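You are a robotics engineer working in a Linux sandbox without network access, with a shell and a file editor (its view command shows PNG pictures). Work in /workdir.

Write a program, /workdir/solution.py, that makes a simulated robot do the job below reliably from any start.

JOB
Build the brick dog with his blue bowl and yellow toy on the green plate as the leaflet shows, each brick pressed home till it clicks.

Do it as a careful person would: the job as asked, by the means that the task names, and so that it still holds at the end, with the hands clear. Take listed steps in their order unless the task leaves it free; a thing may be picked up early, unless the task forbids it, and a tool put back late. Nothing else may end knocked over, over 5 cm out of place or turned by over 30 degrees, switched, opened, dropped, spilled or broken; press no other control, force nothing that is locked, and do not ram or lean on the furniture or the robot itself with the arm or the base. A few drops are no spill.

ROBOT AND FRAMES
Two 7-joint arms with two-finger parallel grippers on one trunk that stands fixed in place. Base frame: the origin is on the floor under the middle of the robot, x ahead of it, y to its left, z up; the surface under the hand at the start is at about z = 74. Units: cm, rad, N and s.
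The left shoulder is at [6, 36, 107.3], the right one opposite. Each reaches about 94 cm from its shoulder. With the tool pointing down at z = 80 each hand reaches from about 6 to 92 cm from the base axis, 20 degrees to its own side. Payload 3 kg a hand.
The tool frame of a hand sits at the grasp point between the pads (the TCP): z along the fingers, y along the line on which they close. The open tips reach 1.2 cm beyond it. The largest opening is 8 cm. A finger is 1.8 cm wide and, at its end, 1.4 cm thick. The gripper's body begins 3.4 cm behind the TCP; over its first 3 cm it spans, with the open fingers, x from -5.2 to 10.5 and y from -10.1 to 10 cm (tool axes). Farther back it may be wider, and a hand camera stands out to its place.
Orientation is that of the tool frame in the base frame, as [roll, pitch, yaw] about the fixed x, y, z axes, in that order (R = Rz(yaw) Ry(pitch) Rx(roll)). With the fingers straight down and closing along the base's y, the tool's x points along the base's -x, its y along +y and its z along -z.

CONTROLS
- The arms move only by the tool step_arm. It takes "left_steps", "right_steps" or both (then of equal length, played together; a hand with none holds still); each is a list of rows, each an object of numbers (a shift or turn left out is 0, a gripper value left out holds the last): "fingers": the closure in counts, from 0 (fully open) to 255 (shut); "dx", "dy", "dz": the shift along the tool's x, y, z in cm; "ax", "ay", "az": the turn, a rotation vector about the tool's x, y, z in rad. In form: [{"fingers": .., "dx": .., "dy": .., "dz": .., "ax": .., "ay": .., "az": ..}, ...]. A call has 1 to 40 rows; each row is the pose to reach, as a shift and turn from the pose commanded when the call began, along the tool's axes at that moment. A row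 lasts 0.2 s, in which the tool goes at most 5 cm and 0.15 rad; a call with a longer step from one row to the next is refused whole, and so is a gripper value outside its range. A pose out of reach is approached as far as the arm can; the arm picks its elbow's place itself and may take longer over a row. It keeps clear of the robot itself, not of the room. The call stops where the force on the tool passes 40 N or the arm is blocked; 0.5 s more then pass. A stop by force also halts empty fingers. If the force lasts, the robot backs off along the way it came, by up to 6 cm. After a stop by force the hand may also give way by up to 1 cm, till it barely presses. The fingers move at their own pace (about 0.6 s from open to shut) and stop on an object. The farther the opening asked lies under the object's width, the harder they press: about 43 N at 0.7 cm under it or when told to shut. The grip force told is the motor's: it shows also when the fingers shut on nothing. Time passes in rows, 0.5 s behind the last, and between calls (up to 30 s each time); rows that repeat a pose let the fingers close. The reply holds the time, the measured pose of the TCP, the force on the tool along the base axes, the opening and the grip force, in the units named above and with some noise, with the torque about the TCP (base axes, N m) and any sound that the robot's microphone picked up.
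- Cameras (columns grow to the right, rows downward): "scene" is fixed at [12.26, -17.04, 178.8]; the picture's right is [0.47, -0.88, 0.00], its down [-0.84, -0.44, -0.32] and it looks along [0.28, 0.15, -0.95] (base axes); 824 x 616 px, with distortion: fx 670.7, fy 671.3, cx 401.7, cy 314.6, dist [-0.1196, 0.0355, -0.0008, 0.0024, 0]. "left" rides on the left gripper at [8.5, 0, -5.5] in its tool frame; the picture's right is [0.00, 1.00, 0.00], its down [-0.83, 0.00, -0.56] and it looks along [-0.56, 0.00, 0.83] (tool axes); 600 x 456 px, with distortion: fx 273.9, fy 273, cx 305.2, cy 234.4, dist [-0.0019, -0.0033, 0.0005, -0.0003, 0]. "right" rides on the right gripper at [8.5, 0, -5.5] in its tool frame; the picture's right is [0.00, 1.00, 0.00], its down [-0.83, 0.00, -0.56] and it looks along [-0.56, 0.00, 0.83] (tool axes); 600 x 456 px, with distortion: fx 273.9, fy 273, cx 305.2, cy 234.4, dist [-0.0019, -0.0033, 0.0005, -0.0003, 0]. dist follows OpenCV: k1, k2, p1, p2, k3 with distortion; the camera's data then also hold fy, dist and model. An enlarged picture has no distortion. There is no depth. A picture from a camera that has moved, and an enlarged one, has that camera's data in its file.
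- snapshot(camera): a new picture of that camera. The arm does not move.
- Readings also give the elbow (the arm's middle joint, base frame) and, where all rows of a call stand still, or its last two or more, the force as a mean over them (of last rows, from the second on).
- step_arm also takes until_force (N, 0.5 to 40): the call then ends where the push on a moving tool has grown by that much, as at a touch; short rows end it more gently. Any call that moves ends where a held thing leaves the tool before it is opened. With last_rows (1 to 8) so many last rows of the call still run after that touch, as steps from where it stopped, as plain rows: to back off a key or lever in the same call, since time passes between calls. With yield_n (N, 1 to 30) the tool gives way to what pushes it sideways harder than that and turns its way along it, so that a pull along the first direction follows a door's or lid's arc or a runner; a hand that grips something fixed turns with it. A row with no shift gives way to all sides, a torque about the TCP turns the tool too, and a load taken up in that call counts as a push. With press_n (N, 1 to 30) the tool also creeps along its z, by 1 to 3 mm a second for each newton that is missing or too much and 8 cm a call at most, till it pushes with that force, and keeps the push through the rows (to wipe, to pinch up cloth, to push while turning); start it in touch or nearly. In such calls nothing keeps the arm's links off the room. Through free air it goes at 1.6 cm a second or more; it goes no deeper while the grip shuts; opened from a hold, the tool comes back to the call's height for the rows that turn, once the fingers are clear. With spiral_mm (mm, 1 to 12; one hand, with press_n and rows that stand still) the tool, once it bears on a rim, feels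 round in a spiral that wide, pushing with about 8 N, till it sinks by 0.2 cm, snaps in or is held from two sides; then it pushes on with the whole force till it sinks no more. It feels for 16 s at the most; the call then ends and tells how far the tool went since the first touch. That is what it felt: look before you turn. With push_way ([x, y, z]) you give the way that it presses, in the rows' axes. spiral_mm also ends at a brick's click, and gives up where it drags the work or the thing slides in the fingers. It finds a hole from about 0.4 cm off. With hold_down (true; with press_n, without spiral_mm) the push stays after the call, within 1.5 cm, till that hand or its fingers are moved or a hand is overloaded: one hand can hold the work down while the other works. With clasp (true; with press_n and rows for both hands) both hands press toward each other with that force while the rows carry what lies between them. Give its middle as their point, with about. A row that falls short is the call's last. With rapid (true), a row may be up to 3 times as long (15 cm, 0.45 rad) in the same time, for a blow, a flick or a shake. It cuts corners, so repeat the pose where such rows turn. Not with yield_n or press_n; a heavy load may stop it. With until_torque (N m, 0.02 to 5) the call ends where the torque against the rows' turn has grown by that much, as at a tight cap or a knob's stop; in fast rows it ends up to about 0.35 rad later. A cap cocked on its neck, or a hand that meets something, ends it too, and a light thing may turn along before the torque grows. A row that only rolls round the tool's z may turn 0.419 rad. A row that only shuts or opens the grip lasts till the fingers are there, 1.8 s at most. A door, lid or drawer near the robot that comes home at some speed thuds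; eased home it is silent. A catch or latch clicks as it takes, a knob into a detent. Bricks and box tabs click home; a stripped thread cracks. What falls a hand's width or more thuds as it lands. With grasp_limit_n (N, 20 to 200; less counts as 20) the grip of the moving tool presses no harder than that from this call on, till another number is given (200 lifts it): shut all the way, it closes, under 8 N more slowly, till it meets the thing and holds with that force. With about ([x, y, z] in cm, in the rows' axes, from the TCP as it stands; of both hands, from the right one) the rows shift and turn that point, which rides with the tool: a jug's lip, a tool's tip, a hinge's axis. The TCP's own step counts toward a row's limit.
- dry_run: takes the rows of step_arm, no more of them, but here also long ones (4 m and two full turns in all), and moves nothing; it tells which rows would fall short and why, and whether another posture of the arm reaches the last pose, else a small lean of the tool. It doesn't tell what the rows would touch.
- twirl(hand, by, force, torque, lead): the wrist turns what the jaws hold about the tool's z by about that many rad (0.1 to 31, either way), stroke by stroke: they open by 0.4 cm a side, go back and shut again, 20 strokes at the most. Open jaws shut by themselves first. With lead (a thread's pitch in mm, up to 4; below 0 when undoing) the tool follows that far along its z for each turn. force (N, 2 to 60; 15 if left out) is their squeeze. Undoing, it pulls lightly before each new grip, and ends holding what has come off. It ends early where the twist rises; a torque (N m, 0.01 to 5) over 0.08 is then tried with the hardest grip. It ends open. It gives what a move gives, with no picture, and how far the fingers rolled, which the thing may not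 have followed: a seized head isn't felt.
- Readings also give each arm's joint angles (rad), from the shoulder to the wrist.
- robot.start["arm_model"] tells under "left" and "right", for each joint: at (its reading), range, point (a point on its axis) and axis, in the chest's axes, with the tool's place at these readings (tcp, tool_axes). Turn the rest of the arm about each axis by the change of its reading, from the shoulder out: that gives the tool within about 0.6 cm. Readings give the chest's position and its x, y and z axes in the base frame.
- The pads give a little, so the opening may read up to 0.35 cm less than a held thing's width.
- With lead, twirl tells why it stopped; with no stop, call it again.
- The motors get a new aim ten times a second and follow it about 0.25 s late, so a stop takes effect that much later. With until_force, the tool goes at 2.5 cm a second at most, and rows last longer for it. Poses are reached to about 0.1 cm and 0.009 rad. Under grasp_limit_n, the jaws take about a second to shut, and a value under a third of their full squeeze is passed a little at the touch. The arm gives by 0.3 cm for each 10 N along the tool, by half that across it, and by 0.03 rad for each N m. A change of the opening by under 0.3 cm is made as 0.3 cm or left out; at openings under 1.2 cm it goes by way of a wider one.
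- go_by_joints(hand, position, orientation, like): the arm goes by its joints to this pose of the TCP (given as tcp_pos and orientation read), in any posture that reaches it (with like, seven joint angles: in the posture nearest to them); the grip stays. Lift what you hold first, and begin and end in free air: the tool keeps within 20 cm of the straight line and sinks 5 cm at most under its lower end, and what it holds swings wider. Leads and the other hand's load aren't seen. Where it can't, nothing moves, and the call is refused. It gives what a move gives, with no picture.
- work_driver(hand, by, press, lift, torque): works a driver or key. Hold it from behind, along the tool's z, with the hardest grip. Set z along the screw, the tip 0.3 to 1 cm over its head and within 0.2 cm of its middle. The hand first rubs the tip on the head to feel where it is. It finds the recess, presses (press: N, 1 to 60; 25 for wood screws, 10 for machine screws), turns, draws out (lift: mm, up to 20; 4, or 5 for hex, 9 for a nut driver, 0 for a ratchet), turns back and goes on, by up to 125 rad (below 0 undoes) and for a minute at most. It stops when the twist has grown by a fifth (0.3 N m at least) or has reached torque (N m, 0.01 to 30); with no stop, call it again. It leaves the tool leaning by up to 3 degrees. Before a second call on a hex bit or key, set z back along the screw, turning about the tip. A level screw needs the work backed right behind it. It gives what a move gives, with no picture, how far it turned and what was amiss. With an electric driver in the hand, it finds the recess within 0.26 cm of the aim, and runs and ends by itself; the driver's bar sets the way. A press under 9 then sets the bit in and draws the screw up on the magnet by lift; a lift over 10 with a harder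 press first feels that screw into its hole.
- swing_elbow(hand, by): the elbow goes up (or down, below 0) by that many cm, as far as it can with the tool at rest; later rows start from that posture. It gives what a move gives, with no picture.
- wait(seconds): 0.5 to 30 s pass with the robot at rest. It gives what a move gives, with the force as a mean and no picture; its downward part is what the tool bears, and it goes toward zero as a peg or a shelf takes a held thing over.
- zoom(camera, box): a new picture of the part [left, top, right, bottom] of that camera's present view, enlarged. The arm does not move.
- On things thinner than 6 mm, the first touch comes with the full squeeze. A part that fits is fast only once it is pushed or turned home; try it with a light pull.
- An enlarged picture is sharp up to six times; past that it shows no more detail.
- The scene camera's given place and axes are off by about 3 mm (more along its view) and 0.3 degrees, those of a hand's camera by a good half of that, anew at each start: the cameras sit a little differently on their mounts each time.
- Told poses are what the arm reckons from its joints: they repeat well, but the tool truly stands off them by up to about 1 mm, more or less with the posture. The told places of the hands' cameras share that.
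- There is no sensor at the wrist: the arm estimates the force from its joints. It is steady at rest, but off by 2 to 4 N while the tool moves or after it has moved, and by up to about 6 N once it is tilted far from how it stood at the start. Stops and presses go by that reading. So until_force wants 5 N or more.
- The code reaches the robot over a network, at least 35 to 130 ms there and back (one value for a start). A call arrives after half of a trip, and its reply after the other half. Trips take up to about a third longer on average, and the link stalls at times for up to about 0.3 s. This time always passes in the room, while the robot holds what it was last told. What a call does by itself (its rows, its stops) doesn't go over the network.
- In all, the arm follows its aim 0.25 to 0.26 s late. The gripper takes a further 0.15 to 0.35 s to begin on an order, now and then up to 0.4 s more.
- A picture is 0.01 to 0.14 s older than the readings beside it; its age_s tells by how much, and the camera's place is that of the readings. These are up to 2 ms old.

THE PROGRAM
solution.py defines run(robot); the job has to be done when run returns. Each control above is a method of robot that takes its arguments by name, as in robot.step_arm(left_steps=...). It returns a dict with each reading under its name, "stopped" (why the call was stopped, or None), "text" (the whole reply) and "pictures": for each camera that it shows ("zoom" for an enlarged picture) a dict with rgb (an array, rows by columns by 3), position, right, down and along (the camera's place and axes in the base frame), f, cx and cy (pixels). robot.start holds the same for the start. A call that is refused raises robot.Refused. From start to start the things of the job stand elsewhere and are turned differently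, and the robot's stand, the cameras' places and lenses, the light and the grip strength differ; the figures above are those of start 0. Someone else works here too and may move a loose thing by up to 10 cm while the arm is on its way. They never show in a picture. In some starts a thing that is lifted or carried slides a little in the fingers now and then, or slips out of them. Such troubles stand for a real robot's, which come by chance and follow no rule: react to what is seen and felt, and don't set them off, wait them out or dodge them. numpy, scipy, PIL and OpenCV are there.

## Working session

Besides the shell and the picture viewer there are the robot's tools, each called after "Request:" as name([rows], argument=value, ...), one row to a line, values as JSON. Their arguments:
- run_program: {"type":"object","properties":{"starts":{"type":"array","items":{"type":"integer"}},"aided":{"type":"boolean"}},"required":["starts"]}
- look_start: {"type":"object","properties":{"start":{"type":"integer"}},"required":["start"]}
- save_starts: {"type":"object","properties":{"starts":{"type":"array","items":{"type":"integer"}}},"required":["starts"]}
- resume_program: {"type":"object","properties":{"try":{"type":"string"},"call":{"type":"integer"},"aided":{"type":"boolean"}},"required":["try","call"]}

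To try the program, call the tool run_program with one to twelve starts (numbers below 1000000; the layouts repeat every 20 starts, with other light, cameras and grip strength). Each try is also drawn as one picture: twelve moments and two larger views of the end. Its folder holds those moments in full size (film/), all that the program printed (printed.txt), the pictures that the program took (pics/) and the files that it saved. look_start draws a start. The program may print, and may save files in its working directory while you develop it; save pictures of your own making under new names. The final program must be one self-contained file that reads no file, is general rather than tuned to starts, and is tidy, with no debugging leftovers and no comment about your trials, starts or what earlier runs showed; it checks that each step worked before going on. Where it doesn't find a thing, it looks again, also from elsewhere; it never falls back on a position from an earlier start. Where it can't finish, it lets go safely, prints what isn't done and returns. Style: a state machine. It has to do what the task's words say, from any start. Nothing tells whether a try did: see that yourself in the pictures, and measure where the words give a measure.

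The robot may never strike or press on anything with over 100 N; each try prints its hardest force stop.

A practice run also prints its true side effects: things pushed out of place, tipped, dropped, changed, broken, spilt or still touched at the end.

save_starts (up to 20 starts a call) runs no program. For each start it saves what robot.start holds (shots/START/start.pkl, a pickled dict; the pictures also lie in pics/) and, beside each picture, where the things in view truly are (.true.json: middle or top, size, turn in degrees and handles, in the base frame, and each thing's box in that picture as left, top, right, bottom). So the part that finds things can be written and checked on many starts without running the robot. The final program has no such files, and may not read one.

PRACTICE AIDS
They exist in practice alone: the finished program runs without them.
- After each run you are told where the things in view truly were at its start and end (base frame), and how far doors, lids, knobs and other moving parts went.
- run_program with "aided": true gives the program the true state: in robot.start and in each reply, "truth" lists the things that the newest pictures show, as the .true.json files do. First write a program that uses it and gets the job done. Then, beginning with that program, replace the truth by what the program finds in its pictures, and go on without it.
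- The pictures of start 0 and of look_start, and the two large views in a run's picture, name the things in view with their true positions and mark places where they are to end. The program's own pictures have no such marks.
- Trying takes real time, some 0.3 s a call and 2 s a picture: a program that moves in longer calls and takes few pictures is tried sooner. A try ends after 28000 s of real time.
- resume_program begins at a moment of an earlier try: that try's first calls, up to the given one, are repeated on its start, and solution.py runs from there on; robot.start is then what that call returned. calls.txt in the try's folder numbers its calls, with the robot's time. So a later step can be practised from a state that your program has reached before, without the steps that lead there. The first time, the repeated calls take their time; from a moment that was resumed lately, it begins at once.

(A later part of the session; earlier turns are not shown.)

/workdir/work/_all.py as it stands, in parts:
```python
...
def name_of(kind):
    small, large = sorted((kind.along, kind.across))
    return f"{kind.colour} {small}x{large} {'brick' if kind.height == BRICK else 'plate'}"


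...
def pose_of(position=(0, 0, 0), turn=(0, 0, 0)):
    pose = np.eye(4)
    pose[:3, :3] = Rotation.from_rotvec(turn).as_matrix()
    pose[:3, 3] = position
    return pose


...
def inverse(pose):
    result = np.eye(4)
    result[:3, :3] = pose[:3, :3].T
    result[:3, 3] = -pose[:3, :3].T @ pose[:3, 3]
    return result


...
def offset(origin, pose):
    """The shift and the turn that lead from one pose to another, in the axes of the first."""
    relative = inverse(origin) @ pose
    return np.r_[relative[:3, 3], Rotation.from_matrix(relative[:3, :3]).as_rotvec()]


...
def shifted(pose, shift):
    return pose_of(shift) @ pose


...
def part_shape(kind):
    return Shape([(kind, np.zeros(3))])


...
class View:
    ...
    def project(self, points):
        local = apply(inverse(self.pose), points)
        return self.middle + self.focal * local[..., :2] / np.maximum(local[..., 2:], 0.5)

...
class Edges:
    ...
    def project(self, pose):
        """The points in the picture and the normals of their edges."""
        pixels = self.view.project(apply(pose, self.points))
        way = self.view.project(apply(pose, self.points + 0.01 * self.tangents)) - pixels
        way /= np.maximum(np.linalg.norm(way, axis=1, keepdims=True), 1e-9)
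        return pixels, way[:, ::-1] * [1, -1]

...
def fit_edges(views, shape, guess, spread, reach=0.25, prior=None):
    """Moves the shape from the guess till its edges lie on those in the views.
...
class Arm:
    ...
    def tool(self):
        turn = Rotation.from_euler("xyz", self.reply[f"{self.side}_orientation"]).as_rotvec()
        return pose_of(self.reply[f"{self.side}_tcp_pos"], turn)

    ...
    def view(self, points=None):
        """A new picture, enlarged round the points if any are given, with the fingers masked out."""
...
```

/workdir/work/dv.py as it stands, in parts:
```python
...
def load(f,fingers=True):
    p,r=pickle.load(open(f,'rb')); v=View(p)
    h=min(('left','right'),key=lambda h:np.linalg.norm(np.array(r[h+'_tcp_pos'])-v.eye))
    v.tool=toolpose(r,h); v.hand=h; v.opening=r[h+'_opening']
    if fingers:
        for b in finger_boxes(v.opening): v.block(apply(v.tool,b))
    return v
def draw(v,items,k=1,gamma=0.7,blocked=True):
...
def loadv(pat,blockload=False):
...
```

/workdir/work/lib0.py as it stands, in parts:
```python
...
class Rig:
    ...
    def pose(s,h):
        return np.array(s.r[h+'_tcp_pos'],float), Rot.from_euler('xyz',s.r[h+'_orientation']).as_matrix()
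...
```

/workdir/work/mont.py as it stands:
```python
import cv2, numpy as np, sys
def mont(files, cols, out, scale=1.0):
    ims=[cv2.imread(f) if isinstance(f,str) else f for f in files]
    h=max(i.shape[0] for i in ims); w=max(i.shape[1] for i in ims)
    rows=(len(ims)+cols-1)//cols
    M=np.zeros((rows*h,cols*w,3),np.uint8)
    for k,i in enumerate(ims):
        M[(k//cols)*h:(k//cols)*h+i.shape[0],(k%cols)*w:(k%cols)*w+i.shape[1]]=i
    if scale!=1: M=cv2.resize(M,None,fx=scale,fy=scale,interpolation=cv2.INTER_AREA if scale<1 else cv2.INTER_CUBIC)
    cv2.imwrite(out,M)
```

View /workdir/work/m0.png

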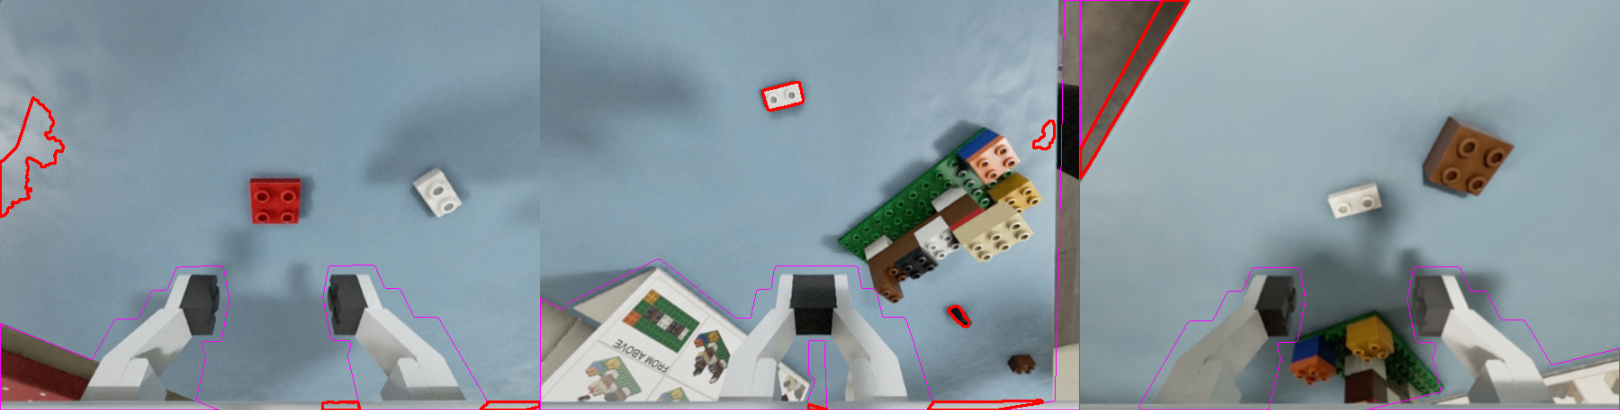

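```bash
cd /workdir/work && python - <<'E'
import pickle,glob
f=sorted(glob.glob('/workdir/runs/007_start1/p*_zm.pkl'))[0]
p,r=pickle.load(open(f,'rb')); print(r.keys()); print({k:v for k,v in p.items() if k!='rgb'})
E
sed -n 1,60p lib0.py | grep -n "def snap\|def zoom\|pickle" ; grep -h "plan" ../runs/010_start*/log.txt | awk '{print $3,$8,$10}' | sort | uniq -c | sort -k3 -n | tail -20; grep -h -B3 -A6 "left the tool" ../runs/010_start*/log.txt | cut -c1-220
```

```text
dict_keys(['stopped', 'text', 't', 'left_tcp_pos', 'left_orientation', 'left_wrist_force', 'left_wrist_torque', 'left_opening', 'left_finger_force', 'left_joint angles', 'left_elbow', 'right_tcp_pos', 'right_orientation', 'right_wrist_force', 'right_wrist_torque', 'right_opening', 'right_finger_force', 'right_joint angles', 'right_elbow', "left joints allow a turn about the tool's z of", "right joints allow a turn about the tool's z of", 'chest position', 'chest axes'])
{'position': array([ 29.52,  41.95, 113.44]), 'right': array([ 0.0011,  1.    , -0.001 ]), 'down': array([ 8.270e-01, -3.000e-04,  5.622e-01]), 'along': array([ 0.5622, -0.0014, -0.827 ]), 'f': 531.9, 'cx': 606.5, 'cy': 465.6, 'age_s': 0.026}
1:import numpy as np, cv2, time, pickle
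32:        pickle.dump((p,{k:v for k,v in s.r.items() if k!='pictures'}),open(f'p{s.n:03d}_{name}.pkl','wb'))
     12 right 0.0 True
     16 right 0.1 True
     13 right 0.2 True
      1 left 0.3 True
      2 right 0.3 True
      1 left 0.4 True
      6 right 0.4 True
      1 left 0.5 True
      1 right 0.5 True
      1 right 0.9 True
      1 left 1.2 True
      1 right 1.5 True
      1 right 3.9 True
      1 right 4.8 True
 295.5     pic v129_10_GRASP_z
 295.5     load mm[ 0.  -0.9  0.9] mrad[ 0 -1 -1] sup 0.93 in hand [-0.   -0.09  1.25]
 295.5 CARRY 10 red 2x2 plate
 297.2     r 12 rows -> [ 38.45 -23.4   86.36] h19 err mm[  48.3 -265.3   70.3] mrad[  4   1 846] F [-0.2, 0.2, 0.4] o 0.0  stopped in row 4 (right hand): the held thing left the tool; the commanded pose is now the measu
 297.2 SEARCH 10 red 2x2 plate
 299.3     r 7 rows -> [ 42.39 -50.09  92.  ] h-30 err mm[-0.2 -0.2 -0.2] mrad[-1  3  1] F [0.0, 1.5, -0.8] o 0.0    
 299.3     pic v130_10_SEARCH
 299.3     pic v131_10_SEARCH_z
 299.3     + red 2x2 plate [43.36 -56.45 73.99 y51.0] 0.93  
 299.3 CHOOSE 10 red 2x2 plate
--
 399.4     pic v164_13_GRASP_z
 399.4     load mm[-0.9 -0.9  0.3] mrad[ 0  0 -1] sup 0.86 in hand [ 0.09 -0.09  1.31]
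 399.4 CARRY 13 white 1x2 plate
 401.2     r 11 rows -> [ 48.65 -20.03  88.35] h19 err mm[  46.4 -150.5   87.6] mrad[   5   -3 -742] F [-0.6, -1.0, -0.7] o 0.0  stopped in row 5 (right hand): the held thing left the tool; the commanded pose is now the 
 401.2 SEARCH 13 white 1x2 plate
 403.3     r 7 rows -> [ 49.13 -35.78  92.  ] h61 err mm[-0.2  0.8 -0. ] mrad[-1 -2 -2] F [-0.1, 0.9, -0.2] o 0.0    
 403.3     pic v165_13_SEARCH
 403.3     pic v166_13_SEARCH_z
 403.3     + white 1x2 plate [49.31 -41.13 74.00 y74.2] 0.95  
 403.3     pic v167_13_SEARCH_z
```

```bash
cd /workdir/work && cat lib0.py | head -70; cat truth.py; ls ../runs/010_start1 | grep -v "^v" ; head -30 ../runs/010_start1/calls.txt
```

```text
import numpy as np, cv2, time, pickle
from scipy.spatial.transform import Rotation as Rot
def Rdown(yaw): return Rot.from_euler('xyz',[np.pi,0,np.pi+yaw]).as_matrix()
class Rig:
    def __init__(s,robot):
        s.robot=robot; s.r=robot.start; s.n=0
    def pose(s,h):
        return np.array(s.r[h+'_tcp_pos'],float), Rot.from_euler('xyz',s.r[h+'_orientation']).as_matrix()
    def show(s,h,tag=''):
        r=s.r
        extra=[l for l in r['text'].split('\n') if not l.startswith(('left','right','chest','t:'))]
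        print(tag,'t',r['t'],r[h+'_tcp_pos'],r[h+'_orientation'],'F',r[h+'_wrist_force'],'T',r[h+'_wrist_torque'],'open',r[h+'_opening'],r[h+'_finger_force'],r['stopped'],extra)
    def step(s,h,rows,tag='',**kw):
        s.r=s.robot.step_arm(**{h+'_steps':rows},**kw); s.show(h,tag); return s.r
    def go(s,h,p1,R1=None,fingers=None,v=4,tag='go',hold=0,**kw):
        p0,R0=s.pose(h)
        if R1 is None: R1=R0
        d=R0.T@(np.array(p1)-p0); w=Rot.from_matrix(R0.T@R1).as_rotvec()
        n=int(max(1,np.ceil(np.linalg.norm(d)/v),np.ceil(np.linalg.norm(w)/0.13)))
        out=[]
        for k in range(1,n+1):
            a=k/n
            row=dict(zip(['dx','dy','dz','ax','ay','az'],map(float,np.r_[d*a,w*a])))
            if fingers is not None: row['fingers']=fingers
            out.append(row)
        out+=[out[-1]]*hold
        return s.step(h,out,tag+str(np.round(p1,2)),**kw)
    def pic(s,h,box=None,name=''):
        if box is None: p=s.robot.snapshot(camera=h)['pictures'][h]
        else: p=s.robot.zoom(camera=h,box=box)['pictures']['zoom']
        s.n+=1
        pickle.dump((p,{k:v for k,v in s.r.items() if k!='pictures'}),open(f'p{s.n:03d}_{name}.pkl','wb'))
        cv2.imwrite(f'p{s.n:03d}_{name}.png',p['rgb'][...,::-1])
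        return p
def fing(w): return int(round(255*(1-w/8)))
import json,numpy as np
def things(i):
    T={}
    for c in ['scene','left','right']:
        for t in json.load(open(f'/workdir/shots/{i}/pics/000_{c}.true.json'))['things']:
            T[(t['name'],tuple(t['centre']))]=t
    return list(T.values())
calls.txt
film
film.png
log.txt
pics
printed.txt
solution.py
1 0.1 s snapshot
2 0.2 s snapshot
3 3.7 s step_arm
4 6.1 s step_arm
5 6.3 s snapshot
6 6.5 s snapshot
7 9.5 s step_arm
8 12.4 s step_arm
9 12.6 s snapshot
10 12.8 s snapshot
11 13.5 s snapshot
12 13.8 s zoom
13 14.1 s snapshot
14 14.3 s zoom
15 14.6 s zoom
16 14.8 s zoom
17 15.0 s zoom
18 15.3 s zoom
19 15.6 s zoom
20 16.0 s zoom
21 16.2 s zoom
22 16.4 s zoom
23 16.6 s zoom
24 16.8 s snapshot
25 17.0 s zoom
26 17.3 s zoom
27 17.5 s zoom
28 17.8 s zoom
29 18.0 s zoom
30 18.2 s zoom
```

```bash
cd /workdir/work && cat > t10.py <<'E'
from dv import *
import time
def fit_load2(view, kind, expected, held):
    shape, along = part_shape(kind), view.tool[:3, 2]
    best = fit_edges([view], shape, expected, (0.25, 0.25, 0.06, 0.005, 0.005, 0.006), 0.25, held)
    first=best
    if best.support < 0.85:
        fits=[fit_edges([view], shape, shifted(held, slide * along), (0.2, 0.2, 0.25, 0.005, 0.005, 0.006), 0.16) for slide in (-0.25,0,0.25,0.5,0.75,1.0)]
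        other=max(fits,key=lambda f:f.support)
        if other.support>best.support+0.04: best=other
    return first,best
for run in ('010_start1','010_start7','010_start12'):
  held=None
  for f in sorted(glob.glob(f'/workdir/runs/{run}/v*_z.pkl')):
    d=pickle.load(open(f,'rb'))
    if not d['load'] or not any(s in f for s in ('GRASP','ALIGN','SET_DOWN')): continue
    v=loadv(run+'/'+f.split('/')[-1][:4])
    if 'GRASP' in f: held=cur=v.load.pose
    t=time.process_time()
    h=cur.copy(); h[2,3]=held[2,3]
    a,b=fit_load2(v,v.load.kind,v.tool@cur,v.tool@h)
    cur=inverse(v.tool)@b.pose
    if abs(cur[2,3]-held[2,3])>0.2: held=cur
    print(v.name,name_of(v.load.kind),'%.2f'%a.support,(inverse(v.tool)@a.pose)[:3,3].round(2), '' if a is b else '-> %.2f %s'%(b.support,cur[:3,3].round(2)),'%.2fs'%(time.process_time()-t))
E
python t10.py > t10.txt; awk '{s=$6} /->/ || s<0.8' t10.txt | cut -c1-150; wc -l t10.txt
```

```text
start1 v033_0_GRASP_z white 2x2 brick 0.60 [ 0.13 -0.03  1.87] -> 0.92 [-0.09 -0.04  2.1 ] 0.05s
start1 v035_0_ALIGN_z white 2x2 brick 0.84 [-0.24 -0.05  2.08] -> 0.94 [-0.09 -0.05  1.99] 0.05s
start1 v113_8_ALIGN_z brown 2x2 brick 0.84 [-0.12 -0.1   1.83] -> 0.92 [ 0.01 -0.09  1.76] 0.05s
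start1 v120_9_GRASP_z black 2x2 plate 0.77 [-0.01 -0.09  1.33]  0.05s
start1 v145_11_ALIGN_z brown 1x2 brick 0.80 [-0.05 -0.1   1.84] -> 0.92 [ 0.1  -0.09  1.74] 0.04s
start1 v147_11_ALIGN_z brown 1x2 brick 0.82 [-0.02 -0.09  1.82] -> 0.93 [ 0.14 -0.1   1.72] 0.03s
start1 v180_14_GRASP_z black 1x2 plate 0.76 [0.01 0.11 1.33] -> 0.80 [0.1  0.11 1.25] 0.04s
start1 v182_14_ALIGN_z black 1x2 plate 0.75 [0.02 0.13 1.33]  0.04s
start1 v184_14_ALIGN_z black 1x2 plate 0.67 [0.02 0.13 1.32] -> 0.71 [0.12 0.13 1.24] 0.03s
start1 v185_14_ALIGN_z black 1x2 plate 0.69 [0.03 0.13 1.32]  0.04s
start1 v187_14_ALIGN_z black 1x2 plate 0.69 [0.01 0.13 1.32]  0.03s
start1 v188_14_ALIGN_z black 1x2 plate 0.73 [0.02 0.13 1.32]  0.04s
start1 v190_14_ALIGN_z black 1x2 plate 0.64 [0.02 0.13 1.32] -> 0.69 [0.12 0.14 1.24] 0.03s
start1 v191_14_ALIGN_z black 1x2 plate 0.72 [0.03 0.13 1.32]  0.04s
start1 v193_14_ALIGN_z black 1x2 plate 0.65 [0.02 0.13 1.32] -> 0.70 [0.12 0.14 1.24] 0.03s
start1 v194_14_ALIGN_z black 1x2 plate 0.69 [0.03 0.13 1.31]  0.04s
start1 v196_14_ALIGN_z black 1x2 plate 0.68 [0.02 0.13 1.32] -> 0.72 [0.13 0.14 1.23] 0.03s
start1 v197_14_ALIGN_z black 1x2 plate 0.69 [0.03 0.13 1.31]  0.04s
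start1 v199_14_ALIGN_z black 1x2 plate 0.67 [0.02 0.13 1.32] -> 0.71 [0.13 0.14 1.23] 0.03s
start7 v044_1_ALIGN_z white 2x2 brick 0.49 [ 0.01 -0.09  1.83] -> 0.82 [ 0.05 -0.09  2.78] 0.04s
start7 v058_3_GRASP_z blue 2x2 brick 0.84 [-0.11 -0.09  1.81] -> 0.92 [ 0.04 -0.08  1.72] 0.05s
start7 v060_3_ALIGN_z blue 2x2 brick 0.78 [ 0.15 -0.09  1.91] -> 0.96 [ 0.04 -0.08  2.02] 0.05s
start7 v062_3_ALIGN_z blue 2x2 brick 0.71 [ 0.18 -0.11  1.89] -> 0.93 [ 0.04 -0.09  2.03] 0.04s
start7 v072_4_GRASP_z orange 2x2 plate 0.82 [ 0.03 -0.07  1.32] -> 0.90 [ 0.13 -0.08  1.24] 0.05s
start7 v113_8_ALIGN_z brown 2x2 brick 0.82 [-0.06 -0.1   1.82] -> 0.89 [ 0.06 -0.09  1.75] 0.04s
start7 v115_8_ALIGN_z brown 2x2 brick 0.82 [-0.06 -0.1   1.82] -> 0.90 [ 0.09 -0.09  1.73] 0.04s
start7 v120_9_GRASP_z black 2x2 plate 0.17 [-0.05 -0.04  1.34] -> 0.79 [-0.01  0.15  1.02] 0.05s
start7 v124_9_ALIGN_z black 2x2 plate 0.77 [0.16 0.15 1.05] -> 0.81 [0.03 0.15 1.14] 0.04s
start7 v130_9_ALIGN_z black 2x2 plate 0.78 [0.18 0.15 1.03]  0.04s
start7 v133_9_ALIGN_z black 2x2 plate 0.79 [0.19 0.15 1.03]  0.04s
start7 v136_9_ALIGN_z black 2x2 plate 0.78 [0.19 0.15 1.03]  0.04s
start12 v034_0_GRASP_z white 2x2 brick 0.63 [0.16 0.01 1.88] -> 0.92 [-0.01 -0.05  2.05] 0.04s
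start12 v044_1_GRASP_z white 2x2 brick 0.70 [ 0.09 -0.04  1.88] -> 0.94 [-0.03 -0.06  2.01] 0.04s
start12 v119_9_GRASP_z black 2x2 plate 0.72 [ 0.01 -0.07  1.34]  0.05s
start12 v177_14_GRASP_z black 1x2 plate 0.74 [ 0.06 -0.07  1.33]  0.04s
167 t10.txt
```

```bash
cd /workdir/work && cat > t11.py <<'E'
from dv import *
ims=[]
for p in ('010_start1/v180','010_start1/v184','010_start12/v177','010_start7/v120'):
    v=loadv(p); sh=part_shape(v.load.kind)
    fits=[fit_edges([v], sh, shifted(v.tool@v.load.pose, s*v.tool[:3,2]), (0.2, 0.2, 0.25, 0.005, 0.005, 0.006), 0.16) for s in (-.25,0,.25)]
    f=max(fits,key=lambda f:f.support); print(p,v.d['side'],[(round(f.support,2),(inverse(v.tool)@f.pose)[:3,3]) for f in fits], np.sqrt(np.diag(np.linalg.inv(f.information[:3,:3]))))
    c=v.project(f.pose[:3,3]).astype(int); 
    for items in ([],[(sh,f.pose)]):
        im=draw(v,items,k=1,gamma=.5,blocked=True); ims.append(im)
mont(ims,4,'m0.png',.8)
E
python t11.py
```

```text
010_start1/v180 left [(0.8, array([0.098, 0.112, 1.253])), (0.77, array([0.03 , 0.116, 1.312])), (0.74, array([-0.108,  0.104,  1.397]))] [0.095 0.019 0.074]
010_start1/v184 left [(0.71, array([0.134, 0.133, 1.228])), (0.71, array([0.098, 0.133, 1.257])), (0.68, array([0.048, 0.129, 1.299]))] [0.097 0.019 0.072]
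010_start12/v177 right [(0.76, array([ 0.105, -0.07 ,  1.304])), (0.73, array([-0.008, -0.064,  1.377])), (0.7, array([-0.073, -0.058,  1.425]))] [0.086 0.018 0.068]
010_start7/v120 left [(0.79, array([-0.009,  0.152,  1.022])), (0.18, array([ 0.021, -0.033,  1.368])), (0.26, array([0.027, 0.002, 1.589]))] [0.048 0.012 0.034]
```

View /workdir/work/m0.png

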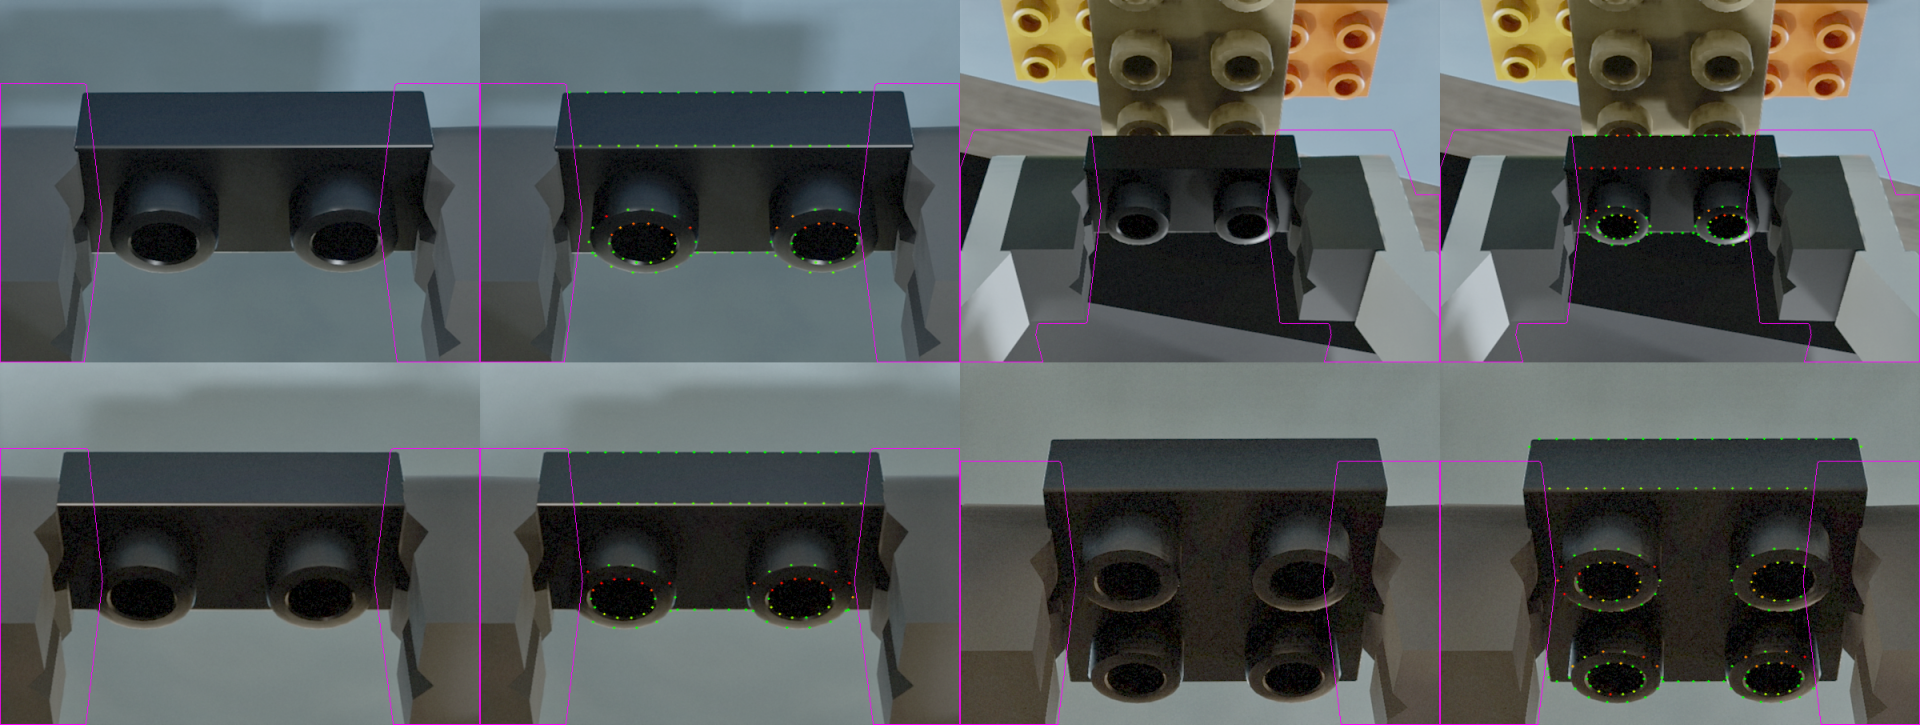

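```bash
cd /workdir/work && cat > t10.py <<'E'
from dv import *
def fl(view, kind, expected,sz=0.25):
    shape, along = part_shape(kind), view.tool[:3, 2]
    fits=[fit_edges([view], shape, shifted(expected, slide * along), (0.25, 0.25, sz, 0.005, 0.005, 0.006), 0.2) for slide in (-0.3,0,0.3,0.6,0.9)]
    f=max(fits,key=lambda f:f.support)
    return fit_edges([view], shape, f.pose, (0.25, 0.25, sz, 0.005, 0.005, 0.006), 0.08, pose_of(f.pose[:3,3])@shifted(expected,-expected[:3,3]))
for run in ('010_start1','010_start7','010_start12'):
  out={}
  for f in sorted(glob.glob(f'/workdir/runs/{run}/v*_z.pkl')):
    d=pickle.load(open(f,'rb'))
    if not d['load'] or not any(s in f for s in ('GRASP','ALIGN')): continue
    v=loadv(run+'/'+f.split('/')[-1][:4])
    if 'GRASP' in f: held=v.load.pose; key=v.name[:-8]+' '+v.d['side'][0]+' '+name_of(v.load.kind); out[key]=[]
    if len(out[key])>2: continue
    a=fl(v,v.load.kind,v.tool@held); v.blocked[:]=0; b=fl(v,v.load.kind,v.tool@held)
    pa,pb=[(inverse(v.tool)@q.pose)[:3,3]-held[:3,3] for q in (a,b)]
    out[key].append('%5.2f %5.2f|%5.2f %5.2f (%.2f)'%(pa[0],pa[2],pb[0],pb[2],b.support))
  for k,o in out.items(): print('%-36s'%k,'   '.join(o))
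E
python t10.py
```

```text
start1 v033_0 r white 2x2 brick      -0.10  0.26|-0.10  0.26 (0.90)   -0.09  0.14|-0.09  0.14 (0.91)   -0.08  0.13|-0.08  0.13 (0.91)
start1 v042_1 r white 2x2 brick      -0.03  0.12|-0.03  0.12 (0.92)   -0.03  0.05|-0.03  0.05 (0.91)   -0.01  0.04|-0.01  0.04 (0.91)
start1 v051_2 r yellow 2x2 brick     -0.04  0.03|-0.04  0.03 (0.94)   -0.03 -0.03|-0.03 -0.03 (0.91)   -0.02 -0.04|-0.03 -0.03 (0.90)
start1 v063_3 r blue 2x2 brick        0.01 -0.02| 0.01 -0.01 (0.88)    0.02 -0.04| 0.01 -0.03 (0.91)    0.04 -0.04| 0.02 -0.03 (0.93)
start1 v072_4 r orange 2x2 plate      0.03 -0.07| 0.03 -0.06 (0.90)    0.04 -0.06| 0.03 -0.06 (0.92)    0.05 -0.07| 0.04 -0.06 (0.92)
start1 v081_5 r brown 2x8 plate      -0.04 -0.07|-0.04 -0.06 (0.90)   -0.02 -0.09|-0.02 -0.09 (0.87)   -0.01 -0.10|-0.01 -0.09 (0.87)
start1 v091_6 r brown 2x4 brick      -0.06 -0.09|-0.07 -0.08 (0.89)   -0.04 -0.08|-0.04 -0.08 (0.89)   -0.03 -0.09|-0.03 -0.10 (0.90)
start1 v100_7 r white 2x2 brick       0.01 -0.05| 0.00 -0.05 (0.90)    0.02 -0.06| 0.02 -0.06 (0.91)    0.03 -0.07| 0.02 -0.07 (0.90)
start1 v111_8 r brown 2x2 brick       0.00 -0.09|-0.00 -0.08 (0.88)    0.01 -0.09| 0.01 -0.09 (0.89)    0.02 -0.10| 0.01 -0.10 (0.90)
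start1 v120_9 r black 2x2 plate       0.05 -0.04| 0.03 -0.03 (0.75)    0.05 -0.04| 0.04 -0.03 (0.82)    0.00 -0.01| 0.00 -0.01 (0.81)
start1 v129_10 r red 2x2 plate        0.03 -0.11| 0.02 -0.10 (0.90)
start1 v134_10 r red 2x2 plate        0.02 -0.05|-0.01 -0.03 (0.90)    0.03 -0.06| 0.01 -0.05 (0.91)    0.04 -0.07| 0.02 -0.05 (0.90)
start1 v143_11 r brown 1x2 brick      0.10 -0.11| 0.09 -0.11 (0.89)    0.13 -0.12| 0.12 -0.11 (0.88)    0.14 -0.13| 0.11 -0.11 (0.89)
start1 v155_12 l beige 2x3 brick     -0.02 -0.01|-0.02 -0.01 (0.90)   -0.03  0.01|-0.06  0.03 (0.89)   -0.01 -0.00|-0.07  0.03 (0.90)
start1 v164_13 r white 1x2 plate      0.12 -0.05| 0.09 -0.03 (0.87)
start1 v171_13 r white 1x2 plate      0.09 -0.11|-0.00 -0.04 (0.91)    0.06 -0.06| 0.03 -0.03 (0.87)    0.07 -0.05| 0.03 -0.03 (0.89)
start1 v180_14 l black 1x2 plate      0.04 -0.03| 0.03 -0.03 (0.77)    0.07 -0.05| 0.04 -0.03 (0.76)    0.11 -0.09| 0.06 -0.05 (0.70)
start7 v031_0 r white 2x2 brick       0.03  0.05| 0.03  0.05 (0.93)    0.03  0.03| 0.03  0.03 (0.92)    0.05  0.01| 0.04  0.02 (0.91)
start7 v040_1 r white 2x2 brick       0.07 -0.02| 0.06 -0.01 (0.93)    0.07 -0.05| 0.07 -0.05 (0.91)    0.02  0.96| 0.05  0.93 (0.83)
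start7 v049_2 r yellow 2x2 brick      0.12 -0.06| 0.12 -0.05 (0.92)    0.12 -0.08| 0.11 -0.07 (0.93)    0.14 -0.09| 0.12 -0.08 (0.92)
start7 v058_3 r blue 2x2 brick        0.04 -0.13| 0.03 -0.12 (0.92)    0.04  0.16| 0.03  0.17 (0.93)    0.02  0.18| 0.01  0.19 (0.90)
start7 v072_4 r orange 2x2 plate      0.20 -0.13| 0.19 -0.12 (0.88)    0.15 -0.11| 0.13 -0.10 (0.92)    0.14 -0.10| 0.13 -0.09 (0.91)
start7 v081_5 r brown 2x8 plate       0.05 -0.10| 0.05 -0.09 (0.89)    0.07 -0.10| 0.06 -0.10 (0.88)    0.06 -0.09| 0.06 -0.09 (0.85)
start7 v090_6 r brown 2x4 brick       0.00 -0.05| 0.00 -0.04 (0.91)    0.01 -0.05| 0.01 -0.04 (0.88)    0.02 -0.05| 0.01 -0.05 (0.89)
start7 v102_7 r white 2x2 brick      -0.02 -0.01|-0.03 -0.00 (0.90)   -0.01 -0.01|-0.02 -0.00 (0.88)   -0.01 -0.01|-0.01 -0.01 (0.89)
start7 v111_8 r brown 2x2 brick       0.07 -0.09| 0.06 -0.08 (0.89)    0.07 -0.11| 0.06 -0.10 (0.87)    0.09 -0.12| 0.07 -0.11 (0.87)
start7 v120_9 l black 2x2 plate      -0.01 -0.32|-0.04 -0.30 (0.78)   -0.00 -0.18|-0.01 -0.17 (0.87)    0.00 -0.19|-0.01 -0.18 (0.80)
start12 v034_0 r white 2x2 brick     -0.01  0.20|-0.01  0.20 (0.90)   -0.01  0.08|-0.01  0.08 (0.89)    0.01  0.07| 0.01  0.07 (0.91)
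start12 v044_1 r white 2x2 brick     -0.03  0.16|-0.03  0.16 (0.92)   -0.03  0.09|-0.04  0.10 (0.89)   -0.02  0.08|-0.03  0.08 (0.91)
start12 v053_2 r yellow 2x2 brick     0.01  0.08| 0.01  0.08 (0.88)   -0.00  0.05|-0.00  0.05 (0.92)    0.03  0.04| 0.03  0.04 (0.90)
start12 v062_3 r blue 2x2 brick      -0.04 -0.03|-0.05 -0.03 (0.84)   -0.05 -0.04|-0.06 -0.04 (0.88)   -0.10 -0.03|-0.09 -0.03 (0.84)
start12 v074_4 r orange 2x2 plate    -0.02 -0.05|-0.03 -0.04 (0.91)   -0.04 -0.05|-0.04 -0.04 (0.88)   -0.08 -0.03|-0.08 -0.03 (0.88)
start12 v083_5 r brown 2x8 plate     -0.05  0.02|-0.05  0.02 (0.87)   -0.02 -0.03|-0.03 -0.02 (0.87)   -0.02 -0.02|-0.02 -0.02 (0.86)
start12 v092_6 r brown 2x4 brick      0.09  0.00| 0.08  0.01 (0.81)    0.10 -0.01| 0.09 -0.00 (0.84)    0.13 -0.03| 0.12 -0.03 (0.83)
start12 v101_7 r white 2x2 brick      0.08 -0.04| 0.08 -0.04 (0.91)    0.09 -0.05| 0.09 -0.04 (0.89)    0.10 -0.05| 0.09 -0.05 (0.88)
start12 v110_8 r brown 2x2 brick      0.07 -0.06| 0.01 -0.03 (0.86)    0.07 -0.04| 0.06 -0.04 (0.84)    0.09 -0.06| 0.08 -0.05 (0.84)
start12 v119_9 r black 2x2 plate      0.01  0.00|-0.01  0.01 (0.68)    0.01  0.02|-0.01  0.04 (0.82)   -0.05  0.06|-0.07  0.07 (0.82)
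start12 v128_10 r red 2x2 plate       0.05 -0.03| 0.04 -0.02 (0.89)    0.05 -0.05| 0.04 -0.04 (0.90)    0.10 -0.08| 0.08 -0.06 (0.88)
start12 v140_11 r brown 1x2 brick     0.08 -0.01| 0.07 -0.01 (0.82)    0.12 -0.04| 0.11 -0.04 (0.86)    0.12 -0.04| 0.03 -0.01 (0.86)
start12 v150_12 r beige 2x3 brick     0.06 -0.02| 0.06 -0.02 (0.91)    0.06 -0.03| 0.06 -0.03 (0.89)    0.08 -0.04| 0.08 -0.04 (0.91)
start12 v168_13 r white 1x2 plate     0.10 -0.04| 0.08 -0.02 (0.88)    0.09 -0.02| 0.08 -0.01 (0.84)    0.11 -0.03| 0.08 -0.01 (0.83)
start12 v177_14 r black 1x2 plate     0.09 -0.03|-0.06  0.07 (0.73)    0.11 -0.04| 0.09 -0.02 (0.82)    0.07 -0.01| 0.07 -0.01 (0.79)
start12 v190_15 r brown 2x2 brick     0.05 -0.04| 0.04 -0.04 (0.92)    0.06 -0.05| 0.05 -0.04 (0.86)    0.02 -0.01| 0.01 -0.01 (0.88)
```

```bash
cd /workdir/work && cat > t12.py <<'E'
from dv import *
for p in ('010_start7/v042','010_start7/v044','010_start7/v045','010_start7/v060','010_start7/v062','010_start7/v083','010_start1/v083','010_start12/v085','010_start1/v184'):
    v=loadv(p); v.blocked[:]=0; sh=part_shape(v.load.kind); e=v.tool@v.load.pose
    for sp in (0.005,0.1):
        fits=[fit_edges([v], sh, shifted(e, s*v.tool[:3,2]), (0.25, 0.25, 0.25, sp, sp, sp), 0.2) for s in (-.3,0,.3,.6,.9)]
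        f=max(fits,key=lambda f:f.support); f=fit_edges([v],sh,f.pose,(0.25, 0.25, 0.25, sp, sp, sp),.08); print(v.name,sp,'%.2f'%f.support,offset(e,f.pose))
E
python t12.py; grep -A22 "v042_1" ../runs/010_start7/log.txt | cut -c1-200
```

```text
start7 v042_1_ALIGN_z 0.005 0.91 [ 0.     0.002  0.032  0.001 -0.001 -0.001]
start7 v042_1_ALIGN_z 0.1 0.91 [ 0.003 -0.003  0.032 -0.    -0.002 -0.004]
start7 v044_1_ALIGN_z 0.005 0.82 [ 0.019 -0.006 -0.98   0.001  0.002 -0.001]
start7 v044_1_ALIGN_z 0.1 0.92 [-0.039  0.013 -0.987  0.009  0.023  0.003]
start7 v045_1_PRESS_z 0.005 0.92 [-0.082  0.006 -0.731  0.     0.001 -0.002]
start7 v045_1_PRESS_z 0.1 0.92 [-0.086  0.001 -0.73  -0.001  0.003 -0.005]
start7 v060_3_ALIGN_z 0.005 0.93 [ 0.003  0.002 -0.296  0.001  0.001 -0.001]
start7 v060_3_ALIGN_z 0.1 0.93 [-0.005  0.004 -0.294  0.003  0.004 -0.003]
start7 v062_3_ALIGN_z 0.005 0.90 [-0.02  -0.005 -0.292  0.001  0.003 -0.001]
start7 v062_3_ALIGN_z 0.1 0.90 [-0.055 -0.004 -0.278  0.002  0.008 -0.003]
start7 v083_5_ALIGN_z 0.005 0.89 [-0.008 -0.005 -0.004  0.001 -0.001  0.001]
start7 v083_5_ALIGN_z 0.1 0.89 [-0.006 -0.003 -0.006  0.002 -0.002  0.001]
start1 v083_5_ALIGN_z 0.005 0.87 [-0.018 -0.011  0.022  0.001 -0.    -0.001]
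start1 v083_5_ALIGN_z 0.1 0.87 [-0.017 -0.009  0.021  0.002 -0.    -0.001]
start12 v085_5_ALIGN_z 0.005 0.87 [-0.025 -0.005  0.037  0.001 -0.     0.   ]
start12 v085_5_ALIGN_z 0.1 0.86 [-0.024 -0.001  0.036  0.003 -0.     0.   ]
start1 v184_14_ALIGN_z 0.005 0.69 [-0.034  0.003  0.04  -0.    -0.     0.   ]
start1 v184_14_ALIGN_z 0.1 0.69 [ 0.029 -0.019 -0.001 -0.02  -0.019 -0.019]
  54.5     pic v042_1_ALIGN_z
  54.5     load mm[-0.   0.   0.3] mrad[ 0 -1 -1] sup 0.92 in hand [ 0.07 -0.08  1.8 ]
  56.2     r 4 rows -> [54.11 -7.85 79.48] h6 err mm[-0.3 -0.4  0.6] mrad[0 1 4] F [-1.1, -0.1, 0.1] o 3.1    
  57.7     r 5 rows -> [54.11 -7.85 77.48] h6 err mm[-0.3 -0.7 -2.9] mrad[0 0 4] F [-2.3, -1.3, 5.4] o 3.06    until
  57.7     pic v043_1_ALIGN
  57.7     pic v044_1_ALIGN_z
  57.7     load mm[ 0.3 -0.1  0.1] mrad[0 1 0] sup 0.49 in hand [ 0.04 -0.09  1.79]
  57.7     model [57.27 -7.58 74.04 y-173.9] mm[-0.4 -0.2  1. ] mrad[-2  2  0] sup 0.86
  57.7 PRESS 1 white 2x2 brick
  59.2     r 4 rows -> [54.11 -7.82 77.17] h6 err mm[-0.9 -0.1 -3.3] mrad[1 2 5] F [-2.3, -2.6, 7.7] o 3.06    
  61.9     r 10 rows -> [54.11 -7.82 75.96] h6 err mm[ -1.6   0.6 -12.2] mrad[ -3 -11   0] F [0.0, -0.7, -0.2] o 3.06 click stopped in row 10 (right hand): the force on the tool changed by as much as 
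  62.8     r 2 rows -> [54.27 -7.75 77.18] h6 err mm[ 0.  -0.1 -0. ] mrad[0 0 0] F [-0.3, -0.3, -0.7] o 3.06    
  62.8     pic v045_1_PRESS_z
  62.8     seated off aim mm[-1.6  0.5 -7.1] mrad[ -3 -11   0]
  63.8     r 1 rows -> [54.27 -7.75 77.18] h6 err mm[ 0.1 -0.2  0.1] mrad[0 2 0] F [-0.5, -0.8, -0.9] o 4.03    
  65.1     r 4 rows -> [54.26 -7.76 84.17] h6 err mm[-0.2  0.  -0.5] mrad[0 0 0] F [0.1, 0.4, -1.4] o 4.03    
  65.1 VERIFY 1 white 2x2 brick
  65.1     pic v046_2_VERIFY
  65.1     model [57.37 -7.44 73.98 y-174.1] mm[-1.2 -1.2 -0.7] mrad[ 2 -2 -3] sup 0.86
  65.1     found ('[57.37 -7.44 73.98 y-174.1]', 'agree 0.99 area 187')
  65.1 CHOOSE 2 yellow 2x2 brick
  65.1     plan right yellow 2x2 brick cost 0.3 ready True cpu 0.0
  65.1 APPROACH 2 yellow 2x2 brick
```

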